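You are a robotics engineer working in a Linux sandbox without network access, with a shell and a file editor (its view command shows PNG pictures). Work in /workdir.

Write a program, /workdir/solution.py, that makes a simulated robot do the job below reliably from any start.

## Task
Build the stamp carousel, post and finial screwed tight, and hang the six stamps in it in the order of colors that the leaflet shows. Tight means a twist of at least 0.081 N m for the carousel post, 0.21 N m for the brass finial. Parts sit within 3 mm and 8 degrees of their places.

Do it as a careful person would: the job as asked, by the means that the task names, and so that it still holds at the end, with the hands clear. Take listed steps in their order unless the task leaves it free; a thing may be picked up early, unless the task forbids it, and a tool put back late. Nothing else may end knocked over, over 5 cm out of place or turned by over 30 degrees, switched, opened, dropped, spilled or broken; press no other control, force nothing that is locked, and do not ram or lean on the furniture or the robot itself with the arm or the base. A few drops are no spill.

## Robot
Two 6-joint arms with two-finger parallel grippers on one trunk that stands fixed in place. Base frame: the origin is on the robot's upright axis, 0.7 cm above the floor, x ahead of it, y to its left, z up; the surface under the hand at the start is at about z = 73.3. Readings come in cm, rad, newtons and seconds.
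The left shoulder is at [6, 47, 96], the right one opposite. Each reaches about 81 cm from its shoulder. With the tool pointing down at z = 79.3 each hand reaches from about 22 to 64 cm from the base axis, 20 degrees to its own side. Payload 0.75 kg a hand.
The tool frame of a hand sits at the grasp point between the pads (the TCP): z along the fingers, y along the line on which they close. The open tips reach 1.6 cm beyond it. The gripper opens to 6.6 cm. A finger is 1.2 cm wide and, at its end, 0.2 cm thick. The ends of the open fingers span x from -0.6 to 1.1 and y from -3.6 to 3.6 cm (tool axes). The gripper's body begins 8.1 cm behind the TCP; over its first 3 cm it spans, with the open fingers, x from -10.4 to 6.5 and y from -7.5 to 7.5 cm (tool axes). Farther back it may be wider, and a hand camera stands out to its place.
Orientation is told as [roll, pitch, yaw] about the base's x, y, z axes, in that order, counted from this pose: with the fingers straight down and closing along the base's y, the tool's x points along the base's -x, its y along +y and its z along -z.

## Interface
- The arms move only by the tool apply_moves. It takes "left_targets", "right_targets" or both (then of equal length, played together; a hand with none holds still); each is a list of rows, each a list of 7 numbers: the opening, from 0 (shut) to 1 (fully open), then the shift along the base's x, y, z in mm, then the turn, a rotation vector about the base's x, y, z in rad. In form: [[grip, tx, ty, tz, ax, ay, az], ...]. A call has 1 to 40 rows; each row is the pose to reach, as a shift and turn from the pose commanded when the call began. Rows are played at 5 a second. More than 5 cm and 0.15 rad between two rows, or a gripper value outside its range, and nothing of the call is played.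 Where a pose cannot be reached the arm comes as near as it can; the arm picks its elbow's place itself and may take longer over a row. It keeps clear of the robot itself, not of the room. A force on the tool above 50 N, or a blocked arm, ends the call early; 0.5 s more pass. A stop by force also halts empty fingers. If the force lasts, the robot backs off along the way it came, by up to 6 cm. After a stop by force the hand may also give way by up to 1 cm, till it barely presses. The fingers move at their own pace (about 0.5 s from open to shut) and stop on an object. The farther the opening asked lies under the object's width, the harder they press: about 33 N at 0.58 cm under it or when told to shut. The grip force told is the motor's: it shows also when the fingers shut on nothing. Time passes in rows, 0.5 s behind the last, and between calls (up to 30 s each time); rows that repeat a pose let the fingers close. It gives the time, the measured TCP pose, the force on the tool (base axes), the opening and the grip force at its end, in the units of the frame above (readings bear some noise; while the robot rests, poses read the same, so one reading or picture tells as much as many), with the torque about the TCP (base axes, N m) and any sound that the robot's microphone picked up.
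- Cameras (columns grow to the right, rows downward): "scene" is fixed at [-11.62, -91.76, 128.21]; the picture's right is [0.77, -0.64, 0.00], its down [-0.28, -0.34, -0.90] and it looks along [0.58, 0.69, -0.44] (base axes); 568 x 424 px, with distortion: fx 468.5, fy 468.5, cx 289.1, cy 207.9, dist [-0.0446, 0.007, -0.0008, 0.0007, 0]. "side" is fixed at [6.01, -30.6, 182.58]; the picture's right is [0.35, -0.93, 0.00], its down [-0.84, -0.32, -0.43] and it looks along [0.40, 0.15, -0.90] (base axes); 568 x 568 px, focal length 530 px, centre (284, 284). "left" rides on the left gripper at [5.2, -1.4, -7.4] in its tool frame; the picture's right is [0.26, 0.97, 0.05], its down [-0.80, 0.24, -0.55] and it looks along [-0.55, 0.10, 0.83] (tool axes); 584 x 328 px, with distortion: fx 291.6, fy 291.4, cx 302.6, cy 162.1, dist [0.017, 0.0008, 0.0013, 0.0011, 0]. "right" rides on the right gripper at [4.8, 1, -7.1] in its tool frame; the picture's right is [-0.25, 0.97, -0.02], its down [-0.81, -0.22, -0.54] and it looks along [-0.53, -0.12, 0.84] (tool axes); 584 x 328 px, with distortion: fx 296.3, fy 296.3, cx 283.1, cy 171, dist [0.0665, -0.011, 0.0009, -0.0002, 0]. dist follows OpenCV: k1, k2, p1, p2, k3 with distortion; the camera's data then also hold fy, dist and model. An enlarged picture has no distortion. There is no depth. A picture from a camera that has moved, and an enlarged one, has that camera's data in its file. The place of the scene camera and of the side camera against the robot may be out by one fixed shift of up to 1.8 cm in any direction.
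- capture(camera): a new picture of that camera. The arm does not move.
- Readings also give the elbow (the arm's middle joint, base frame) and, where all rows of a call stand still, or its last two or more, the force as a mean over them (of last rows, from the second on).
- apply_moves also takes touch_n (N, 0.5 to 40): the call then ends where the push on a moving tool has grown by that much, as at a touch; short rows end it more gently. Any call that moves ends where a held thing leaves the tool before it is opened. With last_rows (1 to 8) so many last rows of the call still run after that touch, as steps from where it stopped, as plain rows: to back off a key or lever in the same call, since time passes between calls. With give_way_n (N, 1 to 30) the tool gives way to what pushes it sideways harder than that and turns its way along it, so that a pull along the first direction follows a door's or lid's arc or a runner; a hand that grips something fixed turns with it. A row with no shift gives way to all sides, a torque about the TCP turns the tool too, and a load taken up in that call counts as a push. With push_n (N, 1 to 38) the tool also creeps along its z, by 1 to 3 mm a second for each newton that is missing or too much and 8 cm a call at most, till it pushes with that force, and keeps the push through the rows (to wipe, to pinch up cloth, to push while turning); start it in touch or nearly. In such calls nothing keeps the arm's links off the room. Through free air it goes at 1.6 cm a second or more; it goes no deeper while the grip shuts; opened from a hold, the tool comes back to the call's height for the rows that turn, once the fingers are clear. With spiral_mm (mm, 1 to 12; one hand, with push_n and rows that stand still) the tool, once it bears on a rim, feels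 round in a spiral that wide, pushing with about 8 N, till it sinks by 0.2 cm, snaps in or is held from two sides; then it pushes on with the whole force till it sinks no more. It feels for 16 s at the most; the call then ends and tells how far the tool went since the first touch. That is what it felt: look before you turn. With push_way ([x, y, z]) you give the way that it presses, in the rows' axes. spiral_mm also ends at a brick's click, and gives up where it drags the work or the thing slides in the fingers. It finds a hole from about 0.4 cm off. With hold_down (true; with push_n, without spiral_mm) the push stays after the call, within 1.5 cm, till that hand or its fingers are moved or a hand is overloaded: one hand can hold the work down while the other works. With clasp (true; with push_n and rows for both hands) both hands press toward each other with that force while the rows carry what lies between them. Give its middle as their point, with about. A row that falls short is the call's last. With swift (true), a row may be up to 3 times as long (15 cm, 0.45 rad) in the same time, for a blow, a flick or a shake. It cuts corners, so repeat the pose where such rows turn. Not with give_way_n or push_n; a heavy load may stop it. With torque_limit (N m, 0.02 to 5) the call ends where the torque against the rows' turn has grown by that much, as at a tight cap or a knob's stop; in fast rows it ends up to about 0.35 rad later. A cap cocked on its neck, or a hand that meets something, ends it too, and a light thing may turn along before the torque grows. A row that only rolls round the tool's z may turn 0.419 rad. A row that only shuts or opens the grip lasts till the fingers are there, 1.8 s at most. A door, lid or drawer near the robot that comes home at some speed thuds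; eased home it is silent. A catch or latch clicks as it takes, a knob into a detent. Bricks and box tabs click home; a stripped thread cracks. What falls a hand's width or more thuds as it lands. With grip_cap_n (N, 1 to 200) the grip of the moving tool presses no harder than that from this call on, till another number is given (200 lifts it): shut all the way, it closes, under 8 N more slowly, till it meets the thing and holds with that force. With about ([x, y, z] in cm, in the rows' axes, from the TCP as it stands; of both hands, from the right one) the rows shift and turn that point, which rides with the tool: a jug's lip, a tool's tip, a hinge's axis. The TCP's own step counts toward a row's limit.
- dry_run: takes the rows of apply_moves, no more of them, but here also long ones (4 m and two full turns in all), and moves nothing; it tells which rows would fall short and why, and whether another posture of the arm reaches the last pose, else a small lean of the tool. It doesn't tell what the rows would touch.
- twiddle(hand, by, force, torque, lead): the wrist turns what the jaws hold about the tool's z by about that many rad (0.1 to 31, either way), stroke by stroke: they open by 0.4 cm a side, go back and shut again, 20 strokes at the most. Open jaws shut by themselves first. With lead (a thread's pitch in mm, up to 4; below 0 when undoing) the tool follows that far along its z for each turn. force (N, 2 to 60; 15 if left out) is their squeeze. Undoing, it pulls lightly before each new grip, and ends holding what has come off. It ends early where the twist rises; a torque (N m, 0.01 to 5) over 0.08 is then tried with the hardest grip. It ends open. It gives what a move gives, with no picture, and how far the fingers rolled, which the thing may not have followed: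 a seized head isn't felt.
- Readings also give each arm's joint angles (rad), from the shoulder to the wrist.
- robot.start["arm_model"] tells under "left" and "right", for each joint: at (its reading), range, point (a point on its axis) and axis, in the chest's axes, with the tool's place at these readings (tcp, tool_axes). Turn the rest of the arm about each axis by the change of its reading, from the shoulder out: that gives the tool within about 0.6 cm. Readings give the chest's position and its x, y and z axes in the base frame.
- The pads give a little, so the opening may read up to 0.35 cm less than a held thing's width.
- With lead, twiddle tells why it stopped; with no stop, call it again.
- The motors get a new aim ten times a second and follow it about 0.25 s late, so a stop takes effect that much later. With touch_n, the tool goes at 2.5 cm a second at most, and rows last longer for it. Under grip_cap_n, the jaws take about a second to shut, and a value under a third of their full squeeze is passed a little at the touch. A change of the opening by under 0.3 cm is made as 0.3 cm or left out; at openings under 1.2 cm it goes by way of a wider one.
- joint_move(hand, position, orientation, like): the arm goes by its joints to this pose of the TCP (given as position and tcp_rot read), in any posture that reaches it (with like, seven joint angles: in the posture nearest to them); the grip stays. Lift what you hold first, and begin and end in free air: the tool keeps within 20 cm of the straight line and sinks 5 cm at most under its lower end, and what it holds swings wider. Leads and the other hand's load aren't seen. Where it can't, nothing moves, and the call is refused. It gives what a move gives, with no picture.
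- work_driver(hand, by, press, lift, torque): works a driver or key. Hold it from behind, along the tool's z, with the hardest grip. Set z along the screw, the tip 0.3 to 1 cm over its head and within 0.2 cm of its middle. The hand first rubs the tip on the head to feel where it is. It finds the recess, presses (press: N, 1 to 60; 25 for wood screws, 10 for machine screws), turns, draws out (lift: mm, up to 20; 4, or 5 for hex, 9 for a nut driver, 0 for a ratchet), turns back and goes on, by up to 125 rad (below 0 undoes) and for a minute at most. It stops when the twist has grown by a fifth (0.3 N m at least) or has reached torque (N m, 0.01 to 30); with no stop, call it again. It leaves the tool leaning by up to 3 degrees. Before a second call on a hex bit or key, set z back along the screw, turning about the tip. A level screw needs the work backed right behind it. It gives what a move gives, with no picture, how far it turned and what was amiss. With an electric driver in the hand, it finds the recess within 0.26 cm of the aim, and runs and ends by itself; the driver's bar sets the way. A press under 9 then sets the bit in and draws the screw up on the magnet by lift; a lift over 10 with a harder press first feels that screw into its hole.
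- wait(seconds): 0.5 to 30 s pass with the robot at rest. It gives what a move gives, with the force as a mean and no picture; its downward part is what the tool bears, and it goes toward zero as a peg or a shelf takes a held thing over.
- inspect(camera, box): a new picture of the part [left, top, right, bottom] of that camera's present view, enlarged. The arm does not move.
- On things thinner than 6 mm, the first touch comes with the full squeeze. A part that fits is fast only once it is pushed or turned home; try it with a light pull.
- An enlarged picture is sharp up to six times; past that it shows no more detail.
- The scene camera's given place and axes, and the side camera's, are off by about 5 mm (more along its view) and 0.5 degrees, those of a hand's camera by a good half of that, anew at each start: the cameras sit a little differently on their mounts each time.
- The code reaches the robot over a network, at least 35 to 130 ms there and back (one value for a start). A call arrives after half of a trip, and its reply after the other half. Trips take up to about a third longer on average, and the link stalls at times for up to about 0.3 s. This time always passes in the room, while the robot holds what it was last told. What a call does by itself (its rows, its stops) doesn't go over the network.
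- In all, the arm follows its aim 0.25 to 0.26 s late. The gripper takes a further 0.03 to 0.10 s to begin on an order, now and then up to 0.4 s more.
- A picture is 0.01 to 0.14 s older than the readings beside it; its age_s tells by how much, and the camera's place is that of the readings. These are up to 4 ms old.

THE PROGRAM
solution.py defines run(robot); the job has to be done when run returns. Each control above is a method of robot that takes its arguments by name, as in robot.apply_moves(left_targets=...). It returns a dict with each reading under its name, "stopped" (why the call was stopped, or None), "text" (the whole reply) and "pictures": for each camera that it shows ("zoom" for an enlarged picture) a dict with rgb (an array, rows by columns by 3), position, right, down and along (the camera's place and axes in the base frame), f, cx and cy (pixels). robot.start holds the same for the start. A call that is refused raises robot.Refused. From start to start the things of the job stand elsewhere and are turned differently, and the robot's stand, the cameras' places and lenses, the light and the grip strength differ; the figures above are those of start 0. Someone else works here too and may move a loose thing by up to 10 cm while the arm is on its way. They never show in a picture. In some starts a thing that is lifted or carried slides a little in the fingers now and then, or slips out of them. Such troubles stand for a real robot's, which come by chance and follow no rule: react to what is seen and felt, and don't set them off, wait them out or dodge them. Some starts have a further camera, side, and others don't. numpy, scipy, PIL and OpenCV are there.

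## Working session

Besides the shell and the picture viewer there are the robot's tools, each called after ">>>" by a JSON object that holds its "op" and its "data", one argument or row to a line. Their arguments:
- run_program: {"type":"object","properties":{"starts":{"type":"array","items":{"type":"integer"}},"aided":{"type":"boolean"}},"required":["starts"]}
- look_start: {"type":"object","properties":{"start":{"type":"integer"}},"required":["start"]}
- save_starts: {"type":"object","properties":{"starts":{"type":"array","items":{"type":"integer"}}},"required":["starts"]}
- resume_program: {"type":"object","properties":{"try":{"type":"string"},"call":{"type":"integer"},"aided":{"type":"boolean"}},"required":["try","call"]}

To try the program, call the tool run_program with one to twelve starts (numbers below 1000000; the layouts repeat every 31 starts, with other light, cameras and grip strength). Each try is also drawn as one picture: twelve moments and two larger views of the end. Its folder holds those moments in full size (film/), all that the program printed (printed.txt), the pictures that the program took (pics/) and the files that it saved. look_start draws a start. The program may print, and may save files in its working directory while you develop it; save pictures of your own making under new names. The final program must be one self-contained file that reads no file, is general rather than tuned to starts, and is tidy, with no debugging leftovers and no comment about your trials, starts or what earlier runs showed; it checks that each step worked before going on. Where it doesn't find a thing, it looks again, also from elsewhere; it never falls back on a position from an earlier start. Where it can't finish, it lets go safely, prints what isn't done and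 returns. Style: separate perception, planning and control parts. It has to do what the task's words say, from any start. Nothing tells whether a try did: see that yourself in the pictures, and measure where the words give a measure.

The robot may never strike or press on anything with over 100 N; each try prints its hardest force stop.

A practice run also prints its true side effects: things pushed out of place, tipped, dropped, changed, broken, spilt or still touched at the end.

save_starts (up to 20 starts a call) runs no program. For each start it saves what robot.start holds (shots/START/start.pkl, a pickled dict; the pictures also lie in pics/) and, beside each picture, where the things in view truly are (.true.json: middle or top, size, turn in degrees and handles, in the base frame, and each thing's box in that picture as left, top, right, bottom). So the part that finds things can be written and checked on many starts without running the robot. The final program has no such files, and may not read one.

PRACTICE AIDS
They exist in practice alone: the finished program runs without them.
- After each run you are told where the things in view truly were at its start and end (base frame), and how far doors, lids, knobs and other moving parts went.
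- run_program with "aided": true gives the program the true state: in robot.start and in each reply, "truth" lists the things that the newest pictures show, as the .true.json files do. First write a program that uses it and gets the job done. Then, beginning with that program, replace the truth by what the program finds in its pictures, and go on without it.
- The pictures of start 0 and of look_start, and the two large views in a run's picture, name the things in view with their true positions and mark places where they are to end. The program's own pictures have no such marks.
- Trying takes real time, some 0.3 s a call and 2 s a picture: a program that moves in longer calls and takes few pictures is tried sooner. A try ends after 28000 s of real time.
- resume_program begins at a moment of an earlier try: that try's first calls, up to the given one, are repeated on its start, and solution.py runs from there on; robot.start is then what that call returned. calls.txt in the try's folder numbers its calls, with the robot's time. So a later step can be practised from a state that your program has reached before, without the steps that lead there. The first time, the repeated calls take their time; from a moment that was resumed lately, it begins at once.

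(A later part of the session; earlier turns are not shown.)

```bash
cd /workdir/dev; cat src/70_job.py; cat tdisc.py; cat rp.py; cat /tmp/disc.txt | head -150
```

```text
# ======================================================================================
# The job
# ======================================================================================

class Job:
    """The steps of the leaflet, each tried again after a fresh look round if it goes wrong."""

    TRIES, MOST_STEPS = 7, 32

    def __init__(self, robot):
        link = Link(robot)
        self.arms = [Arm(link, side) for side in SIDES]
        self.hands = {arm.side: Hand(arm) for arm in self.arms}
        self.hands["left"].partner, self.hands["right"].partner = self.hands["right"], self.hands["left"]
        self.scene = self.order = self.site = self.screwing = None
        self.readings, self.seats, self.hung = itertools.count(), {}, set()
        self.steps = [("read the leaflet", "leaflet", self.read), ("get the foot into reach", "foot", self.set_foot),
                      ("screw the post tight", "post", self.screw_on), ("put the disc on", "disc", self.put_on),
                      ("screw the finial tight", "finial", self.screw_on),
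                      ("keep the carousel off the table's edge", "foot", self.keep_off_edge)]
        self.last_steps = [("try post and finial for tightness", "disc", self.retighten),
                           ("look the stamps over", "disc", self.look_over)]

    def run(self):
        """Does the steps, and goes on with the other stamps if one can't be hung. Returns the steps not done."""
        failed, count = [], itertools.count()
        while self.steps and next(count) < self.MOST_STEPS:
            title, name, step = self.steps[0]
            if not self.insist(step, name):
                if failed or name not in COLOURS:
                    break
                failed.append(title)
            self.steps.pop(0)
        if self.scene and not any(self.attempt(self.clear_hands) for _ in range(3)):
            failed.append("get the hands clear")
        return failed + [title for title, _, _ in self.steps]

    @staticmethod
    def attempt(action, *arguments):
        """Whether the action ran to its end."""
        try:
            action(*arguments)
        except Exception as trouble:
            print(f"{type(trouble).__name__}: {trouble}.")
            return False
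        return True

    def insist(self, step, name):
        for arm in self.arms:
            arm.tried.clear()
        return any(self.attempt(self.try_step, step, name, number) for number in range(self.TRIES))

    def try_step(self, step, name, number):
        if self.scene and (number or name not in self.scene.things):
            self.clear_hands()
            self.look_round([name], number)
        step(name)

    def clear_hands(self):
        for hand in self.hands.values():
            hand.withdraw()

    @staticmethod
    def tour(arm, postures):
        """Pictures from postures high over the table."""
        views = []
        for posture in postures:
            if arm.sweep(np.linspace(arm.posture, posture, 30)[1:]):
                raise Trouble(f"the {arm.side} arm is held up")
            views.append(arm.look())
        arm.sweep(np.linspace(arm.posture, rest_posture(arm), 30)[1:])
        return views

    def read(self, _):
        """Calibrates the arms on the leaflet and reads the order of the colours."""
        for arm in self.arms:
            arm.glide(shifted(arm.pose, (arm.kinematics.shoulder[2] + 10 - arm.pose[2, 3]) * UP), 1.0)
            self.tour(arm, [])
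        views, attempt = [], next(self.readings)
        for arm in self.arms:
            views += self.tour(arm, leaflet_postures(arm, attempt))
        calibration = Calibration(views, [arm.errors for arm in self.arms]).solve()
        self.order, leaflet = read_leaflet(calibration)
        self.scene = Scene(leaflet)
        for hand in self.hands.values():
            hand.scene = self.scene
        self.steps += [(f"hang the {colour} stamp", colour, self.hang) for colour in self.order] + self.last_steps

    def look_round(self, needed, number):
        """Finds everything anew; looks from more places, and for odd poses, if something is lost or in doubt."""
        scene, views = self.scene, []
        doubtful = number > 1 or (number and any(name not in scene.things for name in needed))
        for turn in range(3):
            for hand in self.hands.values():
                hand.open(FULL_OPENING)
                for posture in survey_postures(hand.arm, max(number - 1, 0) + turn):
                    if hand.planner().allows(posture, Planner.MARGIN):
                        hand.go(posture)
                        views.append(hand.look())
                hand.rest()
            missing = Survey(scene, views).run(thorough=doubtful or turn > 0)
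            if not missing:
                break
        if set(missing) & {"foot", *needed}:
            raise Trouble("not found: " + ", ".join(str(Thing(name)) for name in missing))
        scene.first_views = scene.first_views or views

    def fetch(self, name, poses, shifts):
        """Gets a thing into a hand that can take it to one of these poses. Returns the hand and the pose."""
        for _ in range(6):
            hop = Transfer(self.scene, self.arms, self.scene.things[name]).first_hop(poses, shifts)
            hand = self.hands[hop.side]
            try:
                hand.pick(hop)
            except Surprise:
                hand.withdraw()
                continue
            hand.arm.tried.append(hop.goal @ hop.grasp)
            if hop.final:
                return hand, hop.goal
            hand.put_down(hop.goal)
        raise OutOfReach(f"no good grip on {Thing(name)} was found")

    def set_foot(self, name):
        """Slides the foot to where the arms can build on it."""
        for _ in range(3):
            foot = self.scene.things[name]
            if self.site is None or norm(self.site - foot.level(0)) > 2.5:
                self.site = building_site(self.scene, self.arms)
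            way = self.site - foot.level(0)
            if norm(way) < 2.5:
                return
            hop = Transfer(self.scene, self.arms, foot, stud_grasps(foot, way), tight=True).best_grasp([way / 2, way])
            self.hands[hop.side].slide_foot(hop, self.site)
        raise Trouble("the foot does not come into reach")

    def screw_on(self, name):
        if name in self.scene.mounted:
            self.screwing.return_to_work()
        else:
            if name == "post":
                self.set_foot("foot")
            self.screwing = Screwing(self.fetch(name, all_round(self.scene.stud_top(name)), [4 * UP])[0], name)
            self.screwing.start()
        hand = self.screwing.hand
        self.screwing.finish()
        hand.back_off()
        if name == "post":
            measure_post(hand)
        else:
            self.scene.measure_carousel([hand.look()], 0.6)

    def put_on(self, name):
        if name not in self.scene.mounted:
            hand, goal = self.fetch(name, all_round(self.scene.things["post"].level(POST_SHOULDER)), [5.5 * UP])
            hand.travel(hand.tool_for(shifted(goal, 5.5 * UP)))
            find_post(hand)
            lower_disc(hand)

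    def keep_off_edge(self, name):
        """Draws the carousel back to its site if the screwing has made it creep near to the table's edge."""
        for _ in range(3):
            here = self.scene.things[name].level(0)
            if self.scene.peril(here) < max(self.scene.peril(self.site) + 1.2, 4.5):
                return
            self.screwing.draw_carousel((self.site - here) * [1, 1, 0])
        raise Trouble("the carousel stays near the table's edge")

    def hands_near(self, points):
        return sorted(self.hands.values(), key=lambda hand: norm(points - hand.arm.kinematics.shoulder).sum())

    def hang(self, colour):
        scene = self.scene
        stamps = [thing.middle for thing in scene.others(*scene.mounted) if thing.kind == "stamp"]
        shoulder = self.hands_near(stamps)[0].arm.kinematics.shoulder
        if not self.seats:      # the far seats are filled first, while no stamps hang in the way
            first = max(range(6), key=lambda number: norm(scene.seat(number + 1)[:3, 3] - shoulder))
            self.seats = {name: number % 6 for number, name in enumerate(self.order, first)}
        number = self.seats[colour]
        self.hung.discard(colour)
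        for count in range(3):
            try:
                Hanging(self.get_to_slot(colour), number).let_down()
                self.review(colour)
            except OutOfReach:
                angle = azimuth(scene.seat(number + 1)[:3, 1]) - azimuth(shoulder - scene.things["disc"].middle)
                facing = np.cos(angle) > 0.8
                if facing and count:
                    raise
                self.screwing.turn_carousel(np.pi / 3 if facing else angle % (2 * np.pi))
            if colour in scene.mounted:
                return self.hung.add(colour)
        raise Trouble(f"{Thing(colour)} does not sit well")

    def get_to_slot(self, colour):
        """Returns a hand that holds the stamp before its slot, or in it."""
        scene, number = self.scene, self.seats[colour]
        slot = scene.slot_of(scene.things[colour])
        if slot is not None:
            hop = Transfer(scene, self.arms, scene.things[colour]).best_grasp(Hanging.way_out(scene.seat(slot)))
            hand = self.hands[hop.side]
            Hanging(hand, slot).take_hold(hop)
            if slot == number:
                return hand
            Hanging(hand, slot).lead_out()
            hand.withdraw()
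        seat = scene.seat(number)
        hand, goal = self.fetch(colour, [seat, turned(seat, np.pi * UP)], Hanging.way_out(seat))
        Hanging(hand, number).bring(goal)
        return hand

    def review(self, colour):
        """Sees how a stamp sits in its seat; turns the carousel on if no camera can see that."""
        scene, number = self.scene, self.seats[colour]
        for _ in range(3):
            hands = self.hands_near(place(scene.seat(number), [0, 8, 0]))
            for tilts, hand in itertools.product(((0.0, 0.3), (0.6, 0.9)), hands):
                with contextlib.suppress(OutOfSight):
                    return scene.review(colour, number, look_under_rim(hand, colour, tilts))
            scene.mount(colour)
            self.screwing.turn_carousel(np.pi / 3)
        raise OutOfSight(f"{Thing(colour)} can't be seen in its seat")

    def retighten(self, _):
        self.screwing.retighten()

    def look_over(self, _):
        """Looks at each hung stamp once more; those that sit badly are to be hung anew, and looked over again."""
        for colour in self.order:
            if colour in self.scene.mounted:
                self.review(colour)
        upset = [colour for colour in self.order if colour in self.hung and colour not in self.scene.mounted]
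        if upset:
            self.steps += [(f"hang the {colour} stamp anew", colour, self.hang) for colour in upset] + self.last_steps


def run(robot):
    left_over = Job(robot).run()
    if left_over:
        print(f"Not done: {'; '.join(left_over)}.")
    else:
        print("The carousel is built and the stamps hang in it.")
from rp import *
import sys
m=load();globals().update(m.__dict__);sys.modules['solution']=m
for run in sys.argv[1:]:
    st=int(run.split('start')[1]);out=[]
    arms,view,ns,order,sc=setup(m,run,st)
    Survey(sc,[view(n) for n in ns[20:42]])._find_carousel();s=sc.scale
    T={n:view(n).tool for n in ns[42:]};seq=ns[42:]
    i=next(i for i in range(len(seq)-2) if all(norm((T[seq[i+k]]-T[seq[i+k+1]])[:3,3])<.8 and abs(norm(rotation_vector(T[seq[i+k]]@inverse(T[seq[i+k+1]])))-2.1)<.1 for k in (0,1)))
    c=T[seq[i+2]][:3,3];post=Thing('post',s,make_pose(c-(3.2+12.8*s)*UP));PV=[view(n,opening_for(post)) for n in seq[i:i+3]]
    P=np.array([refit(post,[v],freedom(.25,.1),[]).thing.level(12.8) for v in PV]);top=P.mean(0)
    out.append('%s s%.3f top %s spread %s height vs table %.2f'%(run,s,top,((P-top)*10).round(1).ravel(),top[2]-sc.table-15.1*s))
    S=[n for n in seq[i+3:] if norm(T[n][:3,3]-top)<4.6 and T[n][2,3]>top[2]+1.5]
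    DV=[]
    for n in S:
        v=view(n,2.6*s-.2);g=Thing('disc',s,make_pose(place(v.tool,[PAD_MIDDLE,0,1.0])-1.3*UP))
        f=max([Fit(g.at(g.pose@y),[v],np.array([.3,.08,.3,.015,.1,.15,0]),[],v.tool).solve() for y in DISC_TURNS],key=lambda f:f.evidence)
        if f.quality<.45: continue
        DV.append((n,v,f.thing))
    for n,v,d in DV[:2]+DV[2:][-1:] if st!=142 else DV:
        ax=rotation((azimuth(v.tool[:3,1])-np.pi/2)*UP)
        out.append('   %d tooltilt %4.0f yaw %4.0f disc lean(tool) %s off(tool) %s hub in hand %s'%(n,np.degrees(np.arcsin(v.tool[:3,2]@ax[:,0])),np.degrees(azimuth(ax[:,0])),np.degrees(d.pose[:3,2]@ax)[:2].round(1),((d.level(0)-top)@ax*10).round(1),place(inverse(v.tool),d.level(1.3))))
    out.append('   spots %d'%len(DV));print('\n'.join(out),flush=True)
    pickle.dump((sc,post,PV,DV),open('disc_%d.pkl'%st,'wb'))
"""Offline replay helpers: arms + calibration from a run's saved pictures."""
from ld import *
import json,time
def setup(m,run,start):
    class R: pass
    r=R();r.start=pickle.load(open('/workdir/shots/%d/start.pkl'%start,'rb'))
    link=m.Link(r);arms={s:m.Arm(link,s) for s in m.SIDES}
    files=sorted(glob.glob('/workdir/runs/%s/pics/*.json'%run),key=lambda f:int(f.split('/')[-1].split('_')[0]))
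    files={int(f.split('/')[-1].split('_')[0]):f for f in files if 'true' not in f}
    def view(n,opening=6.6):
        f=files[n];side=f.split('_')[-1][:-5];arm=arms[side]
        p=json.load(open(f));p['rgb']=m.cv2.imread(f[:-4]+'png')[...,::-1]
        return m.View(p,arm.errors,arm.kinematics.solve(m.stated_pose(p)@m.inverse(arm.mount)),arm.mount,opening)
    ns=sorted(files)[1:]
    cal=m.Calibration([view(n) for n in ns[:20]],[a.errors for a in arms.values()]).solve()
    order,leaf=m.read_leaflet(cal)
    return arms,view,ns,order,m.Scene(leaf)
068_start132 s0.923 top [32.33 -5.57 88.56] spread [-0.7  0.1 -0.8  0.4  0.1  0.1  0.2 -0.2  0.7] height vs table -0.11
   350 tooltilt   12 yaw   60 disc lean(tool) [-0.1 -0.2] off(tool) [-0.3  1.  11.6] hub in hand [0.38 0.03 1.15]
   spots 1
068_start131 s0.973 top [31.61 -5.12 89.46] spread [ 0.4 -0.2 -0.8 -0.5 -0.4  0.   0.2  0.5  0.8] height vs table 0.06
   405 tooltilt    0 yaw   60 disc lean(tool) [-0.1 -0.1] off(tool) [-0.1  0.  11.7] hub in hand [0.41 0.05 1.09]
   spots 1
068_start133 s1.064 top [39.81 -8.54 90.48] spread [-0.9 -0.9 -0.1 -0.2  1.2  0.1  1.1 -0.3 -0.1] height vs table -0.25
   334 tooltilt   11 yaw   45 disc lean(tool) [0.2 0.1] off(tool) [ 0.3  2.1 10.6] hub in hand [0.32 0.17 0.98]
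   spots 1
068_start134 s0.912 top [36.28 -6.83 88.1 ] spread [-0.7  0.5 -0.8  0.6  0.1  0.6  0.1 -0.6  0.3] height vs table -0.04
   448 tooltilt    0 yaw   45 disc lean(tool) [-0.1 -0.3] off(tool) [0.2 0.8 6.4] hub in hand [ 0.34 -0.01  1.52]
   spots 1
068_start135 s0.934 top [39.06 -9.17 87.57] spread [-0.8  0.9 -0.5  1.   0.1  0.6 -0.2 -1.  -0.1] height vs table -0.21
   385 tooltilt   11 yaw   60 disc lean(tool) [0.2 0.1] off(tool) [ 0.1  0.8 13. ] hub in hand [ 0.41 -0.05  1.12]
   393 tooltilt   12 yaw   60 disc lean(tool) [ 0.1 -0. ] off(tool) [ 2.  -3.  11.9] hub in hand [ 0.41 -0.05  1.11]
   422 tooltilt   12 yaw   61 disc lean(tool) [-0.3  0.1] off(tool) [-2.5 -0.9 12.9] hub in hand [ 0.41 -0.05  1.11]
   spots 6
068_start136 s0.918 top [36.85 -8.36 89.11] spread [ 1.1 -0.1  0.2 -1.  -0.7  0.  -0.1  0.9 -0.3] height vs table 0.03
   667 tooltilt    0 yaw   60 disc lean(tool) [0.1 0. ] off(tool) [ 1.  -0.1  8.4] hub in hand [0.35 0.   1.01]
   672 tooltilt   -0 yaw   60 disc lean(tool) [13.5 -0.2] off(tool) [-1.8 -0.9  7.7] hub in hand [0.34 0.01 0.93]
   776 tooltilt   24 yaw   59 disc lean(tool) [1.1 0. ] off(tool) [-3.2  1.5  7.6] hub in hand [0.46 0.   1.32]
   spots 15
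068_start138 s1.051 top [37.42 -7.03 89.96] spread [ 0.3 -1.4 -0.6 -1.5  0.3  0.5  1.1  1.   0.1] height vs table 0.10
   350 tooltilt   -0 yaw   61 disc lean(tool) [-0.1 -0. ] off(tool) [0.1 3.2 7.1] hub in hand [0.41 0.12 1.2 ]
   spots 1
068_start137 s0.949 top [37.4  -9.51 89.1 ] spread [-0.4  0.8  0.1  0.8  0.3  0.7 -0.4 -1.1 -0.8] height vs table -0.14
   376 tooltilt   11 yaw   45 disc lean(tool) [ 0.2 -0.1] off(tool) [-0.8  0.9 12.1] hub in hand [ 0.49 -0.03  1.1 ]
   383 tooltilt   12 yaw   45 disc lean(tool) [0.  0.1] off(tool) [ 2.1 -1.8 10.7] hub in hand [ 0.49 -0.03  1.1 ]
   417 tooltilt   12 yaw   45 disc lean(tool) [ 0.1 -0. ] off(tool) [-1.5 -1.7 11.7] hub in hand [ 0.49 -0.04  1.1 ]
   spots 6
068_start139 s0.958 top [34.19 -5.3  88.03] spread [-0.2  0.5 -0.2  0.4 -0.2  0.1 -0.2 -0.4  0.1] height vs table 0.00
   523 tooltilt   -0 yaw   61 disc lean(tool) [ 0.3 -0.2] off(tool) [-0.3 -0.6 12.3] hub in hand [ 0.35 -0.01  1.01]
   531 tooltilt    0 yaw   61 disc lean(tool) [ 0.  -0.1] off(tool) [-0.3 -1.6  9.4] hub in hand [ 0.35 -0.01  1.01]
   557 tooltilt    0 yaw   61 disc lean(tool) [-0. -0.] off(tool) [-1.7 -1.4 12.3] hub in hand [ 0.36 -0.01  1.  ]
   spots 6
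068_start140 s0.973 top [33.69 -6.48 88.66] spread [ 0.5 -0.8  0.1 -0.9  0.1  0.   0.4  0.6 -0.1] height vs table 0.03
   486 tooltilt   -0 yaw   60 disc lean(tool) [-0.  -0.3] off(tool) [-0.3 -0.   9.3] hub in hand [0.39 0.1  1.04]
   spots 1
068_start277 s0.917 top [29.77 -8.28 87.86] spread [-0.2  0.6 -0.7  0.4 -0.4  0.4 -0.2 -0.2  0.3] height vs table 0.02
   419 tooltilt   -1 yaw   60 disc lean(tool) [ 0.1 -0.4] off(tool) [-0.7 -0.6  8.2] hub in hand [ 0.29 -0.03  1.21]
   spots 1
068_start271 s0.995 top [ 46.5  -11.08  89.03] spread [ 1.3  0.1 -0.1 -0.5 -1.2 -0.1 -0.9  1.1  0.2] height vs table 0.13
   475 tooltilt   22 yaw   30 disc lean(tool) [ 0.3 -0. ] off(tool) [-0.4  0.5  9.4] hub in hand [ 0.42 -0.04  1.14]
   488 tooltilt   23 yaw   30 disc lean(tool) [3.6 0.1] off(tool) [ 0.8 -0.9  9.2] hub in hand [ 0.42 -0.04  1.13]
   520 tooltilt   29 yaw   32 disc lean(tool) [0.4 0.3] off(tool) [-1.2 -3.   7.9] hub in hand [ 0.42 -0.04  1.13]
   spots 6
071_start141 s0.959 top [38.13 -6.61 89.55] spread [ 1.1 -0.7 -0.4 -1.4 -0.8  0.1  0.3  1.5  0.3] height vs table 0.17
   363 tooltilt   12 yaw   45 disc lean(tool) [ 0.2 -0.1] off(tool) [-0.6  0.6 10.4] hub in hand [0.46 0.07 1.11]
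   368 tooltilt   12 yaw   45 disc lean(tool) [1.  0.1] off(tool) [ 0.9 -0.5  9.2] hub in hand [0.46 0.06 1.11]
   476 tooltilt   23 yaw   48 disc lean(tool) [ 0.2 -0.1] off(tool) [-3.1 -0.5  9.9] hub in hand [0.48 0.07 1.05]
   spots 16
071_start142 s0.954 top [38.26 -2.58 89.9 ] spread [ 1.7 -0.5  0.7 -1.1 -1.2 -0.6 -0.6  1.7 -0.1] height vs table 0.03
   525 tooltilt   11 yaw   60 disc lean(tool) [ 0. -0.] off(tool) [-1.   0.5  8.2] hub in hand [0.54 0.   1.16]
   531 tooltilt   11 yaw   60 disc lean(tool) [14.4 -0.5] off(tool) [-3.9 -0.9  8.5] hub in hand [0.55 0.   1.13]
   539 tooltilt   25 yaw   60 disc lean(tool) [ 6.5 -0.1] off(tool) [-0.8  0.3  7. ] hub in hand [0.55 0.   1.11]
   550 tooltilt   31 yaw   60 disc lean(tool) [0.4 0. ] off(tool) [-0.1  1.8  6.3] hub in hand [0.55 0.   1.1 ]
   555 tooltilt   31 yaw   59 disc lean(tool) [0.3 0.1] off(tool) [-1.9  1.8  6.7] hub in hand [0.55 0.   1.1 ]
   560 tooltilt   31 yaw   60 disc lean(tool) [ 1.1 -0. ] off(tool) [-3.1  0.5  7.2] hub in hand [0.55 0.   1.1 ]
   566 tooltilt   32 yaw   60 disc lean(tool) [4.6 0.1] off(tool) [-2.1 -1.5  7.9] hub in hand [ 0.6  -0.    1.19]
   573 tooltilt   36 yaw   60 disc lean(tool) [0.9 0.1] off(tool) [ 1.3 -3.5  8.1] hub in hand [0.6  0.   1.19]
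   765 tooltilt   11 yaw   30 disc lean(tool) [0.1 0.1] off(tool) [-1.4  0.2  8.5] hub in hand [ 0.47 -0.    1.2 ]
   785 tooltilt   28 yaw   31 disc lean(tool) [8.6 0.3] off(tool) [-0.1  0.3  4.9] hub in hand [0.46 0.   1.11]
   795 tooltilt   37 yaw   31 disc lean(tool) [2.3 0.4] off(tool) [-0.6  1.9  5.5] hub in hand [0.46 0.01 1.11]
   899 tooltilt   22 yaw   91 disc lean(tool) [ 0.2 -0.2] off(tool) [0.2 0.4 8.2] hub in hand [0.51 0.   1.17]
   911 tooltilt   37 yaw   91 disc lean(tool) [ 0.6 -0.4] off(tool) [ 1.5 -0.8  5.2] hub in hand [0.51 0.   1.11]
   916 tooltilt   37 yaw   91 disc lean(tool) [0.4 0.1] off(tool) [0.7 0.  6.6] hub in hand [0.51 0.   1.11]
   929 tooltilt   38 yaw   92 disc lean(tool) [ 0.4 -0. ] off(tool) [-0.2  2.7  5.7] hub in hand [0.5  0.01 1.11]
   936 tooltilt   38 yaw   92 disc lean(tool) [ 0.3 -0.1] off(tool) [-0.9  1.3  6.1] hub in hand [0.5  0.   1.11]
   942 tooltilt   38 yaw   92 disc lean(tool) [ 1.6 -0.2] off(tool) [-1.1  0.6  5.7] hub in hand [ 0.5  -0.01  1.11]
   950 tooltilt   40 yaw   92 disc lean(tool) [ 0.2 -0.1] off(tool) [ 0.  -3.   6.2] hub in hand [ 0.5  -0.    1.11]
   956 tooltilt   40 yaw   91 disc lean(tool) [-0.  -0.1] off(tool) [ 2.4 -3.1  6.2] hub in hand [ 0.5  -0.01  1.11]
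   969 tooltilt   39 yaw   91 disc lean(tool) [ 0.3 -0.2] off(tool) [ 3.2 -2.1  4.7] hub in hand [ 0.5  -0.01  1.11]
   982 tooltilt   39 yaw   90 disc lean(tool) [ 0.5 -0.2] off(tool) [ 3.6 -0.4  6.3] hub in hand [ 0.5  -0.01  1.11]
   988 tooltilt   40 yaw   90 disc lean(tool) [ 0.6 -0.1] off(tool) [3.8 1.7 6.1] hub in hand [ 0.5  -0.01  1.12]
   994 tooltilt   40 yaw   89 disc lean(tool) [ 2.4 -0.2] off(tool) [2.1 3.2 6.3] hub in hand [ 0.49 -0.02  1.11]
   1000 tooltilt   43 yaw   89 disc lean(tool) [ 0.1 -0.2] off(tool) [0.5 4.8 7.4] hub in hand [ 0.49 -0.01  1.11]
   1006 tooltilt   43 yaw   88 disc lean(tool) [ 0.2 -0.2] off(tool) [-2.5  3.9  6.7] hub in hand [ 0.49 -0.01  1.11]
   1016 tooltilt   42 yaw   88 disc lean(tool) [ 0.3 -0.5] off(tool) [-3.1  2.9  7. ] hub in hand [ 0.49 -0.02  1.11]
   1022 tooltilt   43 yaw   88 disc lean(tool) [ 0.9 -0.8] off(tool) [-3.1  0.7  7.4] hub in hand [ 0.48 -0.04  1.14]
   1035 tooltilt   44 yaw   88 disc lean(tool) [-0.1 -1. ] off(tool) [-2.5 -2.5  6.4] hub in hand [ 0.48 -0.04  1.15]
   1156 tooltilt   11 yaw    1 disc lean(tool) [-0.   0.2] off(tool) [-0.3  1.5  9.3] hub in hand [ 0.43 -0.    1.15]
   1265 tooltilt   23 yaw  120 disc lean(tool) [-0.2 -0.1] off(tool) [ 0.5 -0.   9. ] hub in hand [0.45 0.01 1.24]
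   1277 tooltilt   42 yaw  120 disc lean(tool) [ 0.5 -0.4] off(tool) [ 0.1 -2.   6.8] hub in hand [ 0.43 -0.01  1.18]
   1286 tooltilt   42 yaw  119 disc lean(tool) [ 0.8 -0.2] off(tool) [ 0.5 -0.4  5.4] hub in hand [ 0.43 -0.    1.17]
   1291 tooltilt   43 yaw  119 disc lean(tool) [ 0.6 -0.4] off(tool) [0.8 2.2 5.5] hub in hand [ 0.43 -0.    1.17]
   1296 tooltilt   44 yaw  119 disc lean(tool) [ 0.6 -0.6] off(tool) [-0.4  1.3  6.4] hub in hand [0.43 0.   1.17]
   1301 tooltilt   44 yaw  119 disc lean(tool) [ 0.7 -0.4] off(tool) [-2.5 -1.2  8.2] hub in hand [ 0.44 -0.    1.16]
   1310 tooltilt   45 yaw  119 disc lean(tool) [ 0.5 -0.2] off(tool) [-2.8 -2.9  6.7] hub in hand [0.44 0.   1.16]
   1316 tooltilt   45 yaw  119 disc lean(tool) [-0.5 -0.4] off(tool) [ 0.4 -3.8  5.9] hub in hand [0.42 0.01 1.18]
   1322 tooltilt   45 yaw  119 disc lean(tool) [ 2.2 -0.8] off(tool) [ 2.3 -3.8  6.6] hub in hand [ 0.38 -0.04  1.23]
   1331 tooltilt   46 yaw  119 disc lean(tool) [-0.1 -0.2] off(tool) [ 3.3 -2.3  6.5] hub in hand [0.43 0.01 1.16]
   1337 tooltilt   46 yaw  118 disc lean(tool) [ 1.2 -0.7] off(tool) [ 4.9 -1.2  6.3] hub in hand [ 0.4  -0.02  1.2 ]
   1356 tooltilt   47 yaw  118 disc lean(tool) [ 1.3 -0.9] off(tool) [0.8 3.7 6.3] hub in hand [ 0.4  -0.03  1.21]
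   spots 41
071_start143 s1.045 top [37.16 -8.01 90.12] spread [-0.3  0.8 -0.3  0.9 -0.4 -0.6 -0.6 -0.4  0.9] height vs table -0.05
   511 tooltilt   11 yaw   45 disc lean(tool) [0.4 0.1] off(tool) [-0.3 -1.   3.8] hub in hand [ 0.49 -0.07  1.77]
   spots 1
071_start144 s1.043 top [33.66 -8.33 89.06] spread [-0.7  0.2 -1.1  0.8  0.1  0.3 -0.1 -0.3  0.8] height vs table 0.24
   342 tooltilt   12 yaw   45 disc lean(tool) [-0. -0.] off(tool) [-0.   1.1 10.6] hub in hand [ 0.4  -0.01  1.08]
   spots 1
071_start145 s0.987 top [33.86 -6.72 88.65] spread [ 0.8 -0.7 -0.4 -1.1 -0.6  0.5  0.3  1.3 -0. ] height vs table 0.09
   472 tooltilt  -12 yaw  -14 disc lean(tool) [-0.1  0. ] off(tool) [-0.1  1.5  9. ] hub in hand [0.42 0.09 1.11]
   spots 1
071_start146 s0.970 top [31.28 -5.25 87.84] spread [-0.9  0.7 -0.2  1.2  0.2 -0.2 -0.4 -0.9  0.4] height vs table -0.21
   457 tooltilt   -0 yaw   60 disc lean(tool) [-0.1 -0.1] off(tool) [-0.4  0.5 12.6] hub in hand [ 0.42 -0.04  1.08]
   spots 1
071_start148 s0.942 top [34.35 -6.75 87.73] spread [ 0.3  0.  -1.3 -0.5 -0.7  1.1  0.2  0.6  0.3] height vs table 0.10
   434 tooltilt   -1 yaw   45 disc lean(tool) [ 0.1 -0. ] off(tool) [1.3 1.4 8.1] hub in hand [0.34 0.01 1.03]
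   spots 1
071_start149 s1.016 top [39.04 -6.67 88.52] spread [-0.4 -0.7 -0.6 -0.5  0.5  0.3  1.   0.2  0.3] height vs table 0.03
   374 tooltilt   11 yaw   60 disc lean(tool) [0.  0.1] off(tool) [-0.1  0.6 11.8] hub in hand [0.39 0.1  1.13]
   spots 1
071_start150 s0.969 top [34.43 -8.05 88.51] spread [ 0.9 -0.3  0.1 -0.6 -0.5 -0.1 -0.3  0.8 -0. ] height vs table 0.11
   413 tooltilt   11 yaw   45 disc lean(tool) [-0.1 -0.1] off(tool) [0.  0.7 9.7] hub in hand [0.27 0.01 1.05]
   spots 1
071_start151 s0.949 top [35.9  -6.73 88.38] spread [ 0.1 -0.4  0.5 -0.3  0.3 -0.2  0.2  0.  -0.3] height vs table -0.09
   497 tooltilt   -1 yaw   60 disc lean(tool) [ 0.3 -0.3] off(tool) [-0.9  0.9 10.9] hub in hand [0.37 0.06 0.96]
   spots 1
071_start152 s1.064 top [34.29 -6.75 90.18] spread [ 0.5  0.5  0.9  0.5 -0.4 -0.6 -1.  -0.1 -0.3] height vs table -0.11
   446 tooltilt    1 yaw   60 disc lean(tool) [-0.2 -0. ] off(tool) [ 0.2  1.3 11.4] hub in hand [ 0.3  -0.04  0.88]
   spots 1
071_start154 s0.958 top [38.92 -6.04 89.09] spread [ 0.1  0.1  0.5  0.2 -0.1 -0.3 -0.3 -0.  -0.2] height vs table 0.01
   554 tooltilt   -0 yaw   45 disc lean(tool) [ 0. -0.] off(tool) [-0.1  0.7 11. ] hub in hand [ 0.42 -0.01  1.07]
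   spots 1
```

```bash
cd /workdir/dev; cat src/00_head.py src/15_shapes.py src/25_fit.py
```

```text
"""Builds the stamp carousel and hangs the six stamps in the leaflet's order of colours.

The file has five parts: geometry, perception, planning, control and the job itself.
Lengths are in cm, angles in rad, poses are 4 x 4 matrices in the base frame.
"""
import collections
import contextlib
import copy
import functools
import itertools

import cv2
import numpy as np
from scipy.ndimage import distance_transform_edt
from scipy.optimize import least_squares, linear_sum_assignment
from scipy.spatial import ConvexHull, cKDTree
from scipy.spatial.transform import Rotation

SIDES = ("left", "right")
OUTWARD = {"left": 1.0, "right": -1.0}
PARTS = ("foot", "post", "disc", "finial")
COLOURS = ("red", "yellow", "green", "blue", "white", "black")
UP = np.array([0.0, 0.0, 1.0])
FULL_OPENING = 6.6
ALLOWED_SHIFT, ALLOWED_TURN = 0.3, np.radians(8)


class Trouble(Exception):
    """A step did not work out."""


class OutOfReach(Trouble):
    """No arm can take a thing to where it is wanted."""


class OutOfSight(Trouble):
    """An arm has no place from which its camera would see a thing."""


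class Surprise(Trouble):
    """From near by, a thing is seen to lie otherwise than the plan has it."""


# ======================================================================================
# Geometry: the shapes of the parts and of the hand
# ======================================================================================

class Solid:
    """A union of convex pieces, each given by its corners."""

    def __init__(self, pieces):
        planes = [np.unique(ConvexHull(piece).equations.round(4), axis=0) for piece in pieces]
        self.corners = np.vstack(pieces)
        self.planes = np.vstack(planes)
        self.firsts = np.cumsum([0] + [len(own) for own in planes[:-1]])

    def _heights(self, points):
        return points @ self.planes[:, :3].T + self.planes[:, 3]

    def distance(self, points):
        """A lower bound of each point's distance from the solid; negative inside."""
        return np.maximum.reduceat(self._heights(points), self.firsts, axis=-1).min(axis=-1)

    def hides(self, eye, points, margin):
        """Whether the solid, grown by the margin, lies between the eye and each point."""
        here, there = self._heights(points) - margin, self._heights(eye) - margin
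        crossing = here / np.where(here == there, 1.0, here - there)
        enters = np.where(here > 0, np.where(there < 0, crossing, 2.0), 0.0)
        leaves = np.where((here <= 0) & (there > 0), crossing, 1.0)
        return (np.maximum.reduceat(enters, self.firsts, axis=-1)
                < np.minimum.reduceat(leaves, self.firsts, axis=-1)).any(axis=-1)


def box(xs, ys, zs):
    return np.array(list(itertools.product(xs, ys, zs)), float)


@functools.lru_cache(maxsize=None)
def hand_solid(opening):
    """The gripper in its tool frame."""
    sections = [(1.62, -0.15, 0.9, 0.0, 0.2), (-3.1, -2.2, 2.05, 0.5, 2.6),
                (-4.5, -2.85, 2.95, 0.65, 2.85), (-7.2, -2.1, 2.1, 0.8, 2.85)]
    fingers = [np.vstack([box((x0, x1), side * (opening / 2 + np.array([y0, y1])), [z])
                          for z, x0, x1, y0, y1 in run])
               for side in (-1, 1) for run in (sections[:2], sections[1:])]
    wrist = np.vstack([box((-4.7, 4.7), (-2, 2), (-21, -12.5)), box((-2, 2), (-4.7, 4.7), (-21, -12.5))])
    return Solid(fingers + [box((-1.9, 1.9), (-7.6, 7.6), (-9.7, -7.2)), box((-4, 2.5), (-3, 3), (-13, -8.4)),
                            box((-10.8, -4), (-2.5, 2.5), (-13.8, -9.4)), wrist])


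HAND_CAMERA = Solid([box((2, 6.7), (-2.6, 2.6), (-9.4, -6.8))])


def circle(count):
    angles = np.arange(count) * 2 * np.pi / count
    return np.column_stack([np.cos(angles), np.sin(angles)])


def loft(outline, profile):
    """Rings of points: an outline, scaled and raised by each (factor, height) of the profile."""
    return np.array([[(factor * x, factor * y, z) for x, y in outline] for factor, z in profile])


def lathe(*profile):
    return loft(circle(72 if max(radius for radius, _ in profile) > 3 else 36), profile)


def slab(length, width, low, high):
    return loft(np.array([(1, 1), (-1, 1), (-1, -1), (1, -1)]) * [length / 2, width / 2], [(1, low), (1, high)])


class Shape:
    """A part at its usual size, about its z axis with its underside at z = 0. `faint` pieces show few edges."""

    def __init__(self, *plain, faint=()):
        lofts, edges = [*plain, *faint], []
        for rings in lofts:
            onward = np.roll(rings, -1, axis=1)
            walls = unit(np.cross((onward - rings)[:-1], np.diff(rings, axis=0)))
            cap = np.tile(UP, (1, rings.shape[1], 1))
            faces = np.vstack([-cap, walls, cap])
            edges += [np.stack([rings, onward, faces[:-1], faces[1:]], axis=2),
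                      np.stack([rings[:-1], rings[1:], np.roll(walls, 1, axis=1), walls], axis=2)]
        self.starts, self.ends, *self.faces = np.vstack([own.reshape(-1, 4, 3) for own in edges]).swapaxes(0, 1)
        self.plain = np.arange(len(self.starts)) < sum(own[..., 0, 0].size for own in edges[:2 * len(plain)])
        self.sharp = np.sum(self.faces[0] * self.faces[1], axis=1) < 0.5
        coarse = [rings[:, ::3 if rings.shape[1] > 4 else 1] for rings in lofts if len(rings) > 1]
        self.solid = Solid([rings.reshape(-1, 3) for rings in coarse])
        self.height = self.starts[:, 2].max()
        self.radius = norm(self.starts[:, :2]).max()
        dense = np.vstack([self.starts + share * (self.ends - self.starts) for share in np.linspace(0, 1, 16)])
        self.skin = dense[np.unique(np.round(dense / 0.7), axis=0, return_index=True)[1]]

    def edges_seen(self, eye):
        """The starts and ends of the edges that face the eye, and which of them are on the outline."""
        one, other = (np.sum((eye - self.starts) * faces, axis=1) > 0 for faces in self.faces)
        seen = (one != other) | (one & self.sharp)
        return self.starts[seen], self.ends[seen], ((one != other) & self.plain)[seen]


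BOARD_THICKNESS = 0.6
SEAT_RADIUS, DISC_RADIUS, PLATE_TOP, HUB_TOP = 5.2, 6.8, 0.4, 1.6
BOSS_TOP, POST_SHOULDER, BLOCK_TOP, KNOB_UNDERSIDE, KNOB_MIDDLE = 2.3, 10.5, 1.68, 4.3, 5.4


def disc_outline():
    half = [(SEAT_RADIUS + 0.76 * np.cos(a), 0.76 * np.sin(a)) for a in np.radians([167, 141, 115, 89, 52])]
    half += [(6.2, 0.6)] + [DISC_RADIUS * heading(a)[:2] for a in np.radians([8, 14, 20, 27])]
    sector = np.vstack([np.array(half[::-1]) * [1, -1], half])
    return np.vstack([sector @ rotation(UP * k * np.pi / 3)[:2, :2].T for k in range(6)])


KNOB = lathe((1.1, KNOB_UNDERSIDE), (1.25, 4.6), (1.25, 5.75), (0.97, 6.4), (0.48, 6.7))
SHAPES = {
    "foot": Shape(lathe((6.25, 0), (6.2, 0.75), (5.0, 1.3), (1.5, 1.6)), lathe((1.38, 1.6), (1.2, BOSS_TOP)),
                  lathe((0.4, BOSS_TOP), (0.4, 2.9), (0.29, 3.1))),
    "post": Shape(lathe((0.9, 0), (0.9, POST_SHOULDER - 0.08), (0.82, POST_SHOULDER)),
                  lathe((0.4, POST_SHOULDER), (0.4, 12.6), (0.29, 12.8)), lathe((0.42, 0))),
    "disc": Shape(loft(disc_outline(), [(1, 0), (1, PLATE_TOP)]), lathe((1.3, PLATE_TOP), (1.3, HUB_TOP)),
                  lathe((0.43, HUB_TOP)), lathe((0.43, 0))),
    "finial": Shape(lathe((0.9, 0), (0.9, 0.3)), lathe((1.38, 0.3), (1.38, 1.45), (1.12, 1.75), (0.2, 2.0)),
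                    lathe((1.38, 1.45)), lathe((0.42, 0))),
    "stamp": Shape(slab(4.36, 1.96, 0.32, BLOCK_TOP), lathe((0.5, 2.2), (0.5, KNOB_UNDERSIDE)), KNOB,
                   faint=[slab(4.2, 1.8, 0, 0.3), slab(3.9, 2.0, 0.45, 1.55), lathe((0.8, 1.7), (0.5, 2.2))]),
    "knob": Shape(KNOB),
    "leaflet": Shape(loft([(-15, 0), (-5.3, -16.7), (15, 0)], [(1, z) for z in np.linspace(0, 42, 22)])),
}


class Thing:
    """A shape with a name, a size and a pose."""

    def __init__(self, name, scale=1.0, pose=None):
        self.name, self.scale, self.pose = name, scale, pose
        self.kind = "stamp" if name in COLOURS else name
        self.shape = SHAPES[self.kind]

    def __str__(self):
        return f"the {self.name} stamp" if self.kind == "stamp" else f"the {self.name}"

    def at(self, pose):
        return Thing(self.name, self.scale, pose)

    def points(self, own):
        return place(self.pose, np.asarray(own) * self.scale)

    def own(self, points):
        return place(inverse(self.pose), points) / self.scale

    def level(self, height):
        """The point of its axis at this height of the shape."""
        return self.points(UP * height)

    @property
    def middle(self):
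        return self.level(self.shape.height / 2)

    @property
    def skin(self):
        return self.points(self.shape.skin)

    @property
    def reach(self):
        return self.scale * np.hypot(self.shape.radius, self.shape.height / 2)

    def hides(self, eye, points, margin):
        return self.shape.solid.hides(self.own(eye), self.own(points), margin)

    def depth_in(self, other):
        axis = np.linspace(self.level(0), self.level(self.shape.height), 13)
        return -other.shape.solid.distance(other.own(np.vstack([self.skin, axis]))).min()

    def overlaps(self, other):
        return max(self.depth_in(other), other.depth_in(self)) > 0.55


# ======================================================================================
# Perception: fitting a shape to the edges in pictures
# ======================================================================================

def in_sight(view, points, others):
    """Which points the picture shows, clear of its border, the fingers and other things."""
    pixels = view.project(points)
    clear = ((pixels > 4) & (pixels < view.size - 5)).all(axis=1)
    to_tool = inverse(view.tool)
    hand = hand_solid(round(view.opening, 1))
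    clear[clear] = ~hand.hides(place(to_tool, view.eye), place(to_tool, points[clear]), 0.12)
    for other in [*others, *view.carried]:
        if np.any(norm(np.cross(unit(points - view.eye), other.middle - view.eye)) < other.reach + 0.5):
            clear[clear] = ~other.hides(view.eye, points[clear], 0.08)
    return clear


def edge_points(view, thing, count):
    """Points spread over the edges that a thing shows, the edges' way in the picture, and which are on its outline."""
    starts, ends, outline = thing.shape.edges_seen(thing.own(view.eye))
    starts, ends = thing.points(starts), thing.points(ends)
    spans = view.project(ends) - view.project(starts)
    way = np.r_[0, np.cumsum(norm(unit(ends - view.eye) - unit(starts - view.eye)))]
    stations = np.interp((np.arange(count) + 0.5) / count * way[-1], way, np.arange(len(way)))
    edge = stations.astype(int)
    points = starts[edge] + (stations - edge)[:, None] * (ends - starts)[edge]
    bare = ~thing.hides(view.eye, points, -0.04)
    return points[bare], unit(spans[edge[bare]]), outline[edge[bare]]


def share_in_sight(view, thing, others):
    """How much of a thing's outline a picture shows."""
    starts, ends, outline = thing.shape.edges_seen(thing.own(view.eye))
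    clear = in_sight(view, thing.points((starts + ends)[outline] / 2), others)
    return np.average(clear, weights=norm(ends - starts)[outline])


class EdgeProbes:
    """Short lines across a thing's expected edges in one picture, and the edges that they meet."""

    HALF = 22

    def __init__(self, view, thing, others, count):
        points, along, outline = edge_points(view, thing, count)
        keep = in_sight(view, points, others)
        self.share = keep.sum() / max(len(keep), 1)
        if self.share < 0.25:
            points, along, outline = edge_points(view, thing, 3 * count)
            keep = in_sight(view, points, others)
        self.view, self.points, self.along, self.outline = view, points[keep], along[keep], outline[keep]
        self.across = self.along[:, ::-1] * [1, -1]
        self.pixels = view.project(self.points)
        self.density = view.focal[0] / norm(thing.middle - view.eye)
        slopes = np.column_stack([np.sum((view.project(self.points + 0.01 * axis) - self.pixels) * self.across, axis=1)
                                  for axis in np.eye(3)]) / 0.01
        lever = self.points - thing.pose[:3, 3]
        self.jacobian = np.column_stack([slopes, np.cross(lever, slopes), np.sum(lever * slopes, axis=1)])
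        self.step = self.strength = self.fine = None

    def feel(self, reach):
        """Looks for edges up to `reach` pixels to either side."""
        self.step = max(reach / self.HALF, 0.7)
        offsets = np.arange(-self.HALF - 2, self.HALF + 3) * self.step
        lines = self.pixels[:, None] + offsets[:, None] * self.across[:, None]
        image = self.view.softened(self.step)
        sideways = max(self.step, 1.5) * self.along[:, None]
        before, middle, after = (sample(image, lines + k * sideways) for k in (-1, 0, 1))
        mean = (before + middle + after) / 3
        rise = norm(mean[:, 2:] - mean[:, :-2])
        slant = norm(after - before)[:, 2:-2] * self.step / max(self.step, 1.5)
        low, top, high = rise[:, :-2], rise[:, 1:-1], rise[:, 2:]
        contrast = np.maximum(top - 1.5 * slant, 0) * (top > low) * (top >= high)
        self.strength = (contrast ** 2 / (contrast ** 2 + 7.0 ** 2)
                         * (0.6 + 0.4 * top / np.maximum(top.max(axis=1, keepdims=True), 1e-6))).astype(np.float32)
        self.fine = (np.arange(-self.HALF, self.HALF + 1) + peak_offset(low, top, high)) * self.step


class Fit:
    """A thing's pose (and size) fitted to pictures.

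    `spread` tells how far the guess may be out: three shifts and three turns in `axes`, and the size.
    `quality` is the share of the outline in sight that lies on edges, `seen` how many whole outlines are in sight.
    `gone` tells that the newest picture should show the thing there and does not.
    """

    VIEW_ERROR = 0.05
    SHARES = (1.0, 0.4, 0.12, 0.04)     # of the spread, over which one round after the other searches

    def __init__(self, guess, views, spread, others=(), axes=np.eye(3), count=160):
        self.thing, self.views, self.others, self.count = guess.at(guess.pose), views, others, count
        self.basis = np.eye(7)
        self.basis[:3, :3] = self.basis[3:6, 3:6] = axes[:3, :3]
        self.basis *= spread
        self.moved = np.zeros(7)
        self.quality, self.seen, self.gone = 0.0, 0.0, False

    @property
    def evidence(self):
        return self.quality * self.seen / (self.seen + 0.4)

    @property
    def convincing(self):
        return self.quality > 0.25 and self.seen > 0.02 and not self.gone

    def solve(self, shares=SHARES):
        dice = np.random.default_rng(0)
        for share in shares:
            probes = [EdgeProbes(view, self.thing, self.others, self.count) for view in self.views
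                      if any(view.shows(point, -self.thing.reach / 2) for point in self.thing.skin[::25])]
            probes = [own for own in probes if len(own.points) >= 8]
            if not probes:
                self.quality = self.seen = 0.0
                break
            self._improve(probes, share, dice)
        return self

    def _improve(self, probes, share, dice):
        blocks = []
        for k, own in enumerate(probes):
            block = np.zeros((len(own.points), 7 + 2 * len(probes)))
            block[:, :7] = own.jacobian @ self.basis
            block[:, 7 + 2 * k:9 + 2 * k] = own.across * own.density * self.VIEW_ERROR * (len(probes) > 1)
            own.feel(2.2 * share * np.percentile(norm(block[:, :7]), 80) + 0.1 * own.density)
            blocks.append(block)
        jacobian = np.vstack(blocks)
        strength, fine = np.vstack([own.strength for own in probes]), np.vstack([own.fine for own in probes])
        steps = np.concatenate([np.full(len(own.points), own.step) for own in probes])
        blur = np.concatenate([np.full(len(own.points), max(0.7 * own.step, 0.015 * own.density)) for own in probes])
        outline = np.concatenate([own.outline for own in probes])
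        weights = np.where(outline, 0.25, 0.12)
        prior = np.r_[self.moved, np.zeros(2 * len(probes))]
        change = np.zeros(len(prior))
        change[:7] = self._search(jacobian[:, :7] / steps[:, None], strength * weights[:, None], share, dice)
        for width in (3.0, 2.4, 1.9, 1.5, 1.2, 1.0):
            off = fine - (jacobian @ change)[:, None]
            pull = strength * np.exp(-0.5 * (off / (width * blur[:, None])) ** 2)
            trust = weights / (pull.sum(axis=1) + 0.15) / (width * blur) ** 2
            change += np.linalg.solve((jacobian.T * trust * pull.sum(axis=1)) @ jacobian + np.eye(len(prior)),
                                      jacobian.T @ (trust * np.sum(pull * off, axis=1)) - prior - change)
        hits = np.max(strength * (abs(off) < 2 * blur[:, None]), axis=1)
        self.quality = np.sum(hits * outline) / max(outline.sum(), 1)
        self.seen, newest = sum(own.share for own in probes), probes[-1]
        self.gone = newest.share > 0.15 and hits[-len(newest.outline):] @ newest.outline < 0.2 * newest.outline.sum()
        self.moved += change[:7]
        step = self.basis @ change[:7]
        self.thing.pose = shifted(turned(self.thing.pose, step[3:6]), step[:3])
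        self.thing.scale *= 1 + step[6]

    def _search(self, jacobian, strength, share, dice):
        """The change that lays most probes on edges, by ever narrower random search."""
        best, rows = np.zeros((1, 7)), np.arange(len(strength)) * strength.shape[1]
        for size, width in ((1.0, 2.5), (0.4, 1.6), (0.15, 1.1)):
            gain = np.minimum(cv2.GaussianBlur(strength, (13, 1), width) * 2.5 * width, strength.max(axis=1)[:, None])
            gain[:, [0, -1]] = 0
            tries = np.vstack([best, best[dice.integers(len(best), size=300)] + dice.normal(0, size * share, (300, 7))])
            columns = np.clip(tries @ jacobian.T + EdgeProbes.HALF + 0.5, 0, 2 * EdgeProbes.HALF).astype(int)
            scores = 2 * gain.ravel()[rows + columns].sum(axis=1) - 0.5 * np.sum((tries + self.moved) ** 2, axis=1)
            best = tries[np.argsort(-scores)[:6]]
        return best[0]


def freedom(level=0.0, height=0.0, tilt=0.0, yaw=0.0, size=0.0):
    """The spread of a fit."""
    return np.array([level, level, height, tilt, tilt, yaw, size])


def straightened(thing):
    return thing.at(turned(thing.pose, turn_onto(thing.pose[:3, 2], UP), thing.middle))


def look_alikes(thing):
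    """Other poses in which the thing has much the same outline, and how much more they are free to turn."""
    if thing.kind == "disc":
        return [(turned(thing.pose, yaw * thing.pose[:3, 2]), freedom(yaw=0.05)) for yaw in (-0.4, -0.2, 0.2, 0.4)]
    if thing.kind == "finial":
        turns = [thing.pose[:3, :3] @ heading(k * np.pi / 4) * 0.5 for k in range(8)]
        return [(turned(thing.pose, turn, thing.middle), freedom(tilt=0.15)) for turn in turns]
    return []


def refit(guess, views, spread, others, axes=np.eye(3), mishaps=()):
    """A fit near the guess; or, if clearly better, one of a look-alike, a wider search or a pose after a mishap."""
    def fit_from(pose, spread, shares=Fit.SHARES):
        return Fit(guess.at(pose), views, spread, others, axes).solve(shares)

    def winner(rivals, margin):
        rival = max([fit, *rivals], key=lambda own: own.evidence)
        return rival if rival.quality > max(fit.quality + margin, 0.4) and rival.seen > 0.15 else fit

    fit = fit_from(guess.pose, spread)
    if fit.quality < 0.6:
        fit = winner([fit_from(guess.pose, 3 * spread, (*Fit.SHARES, 0.015))]
                     + [fit_from(pose, spread) for pose in mishaps], 0.12)
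    if fit.quality < 0.8 and spread[3:6].any():
        fit = winner([fit_from(pose, spread + more) for pose, more in look_alikes(fit.thing)],
                     0.12 if len(views) > 1 else 0.17)
    return fit
```

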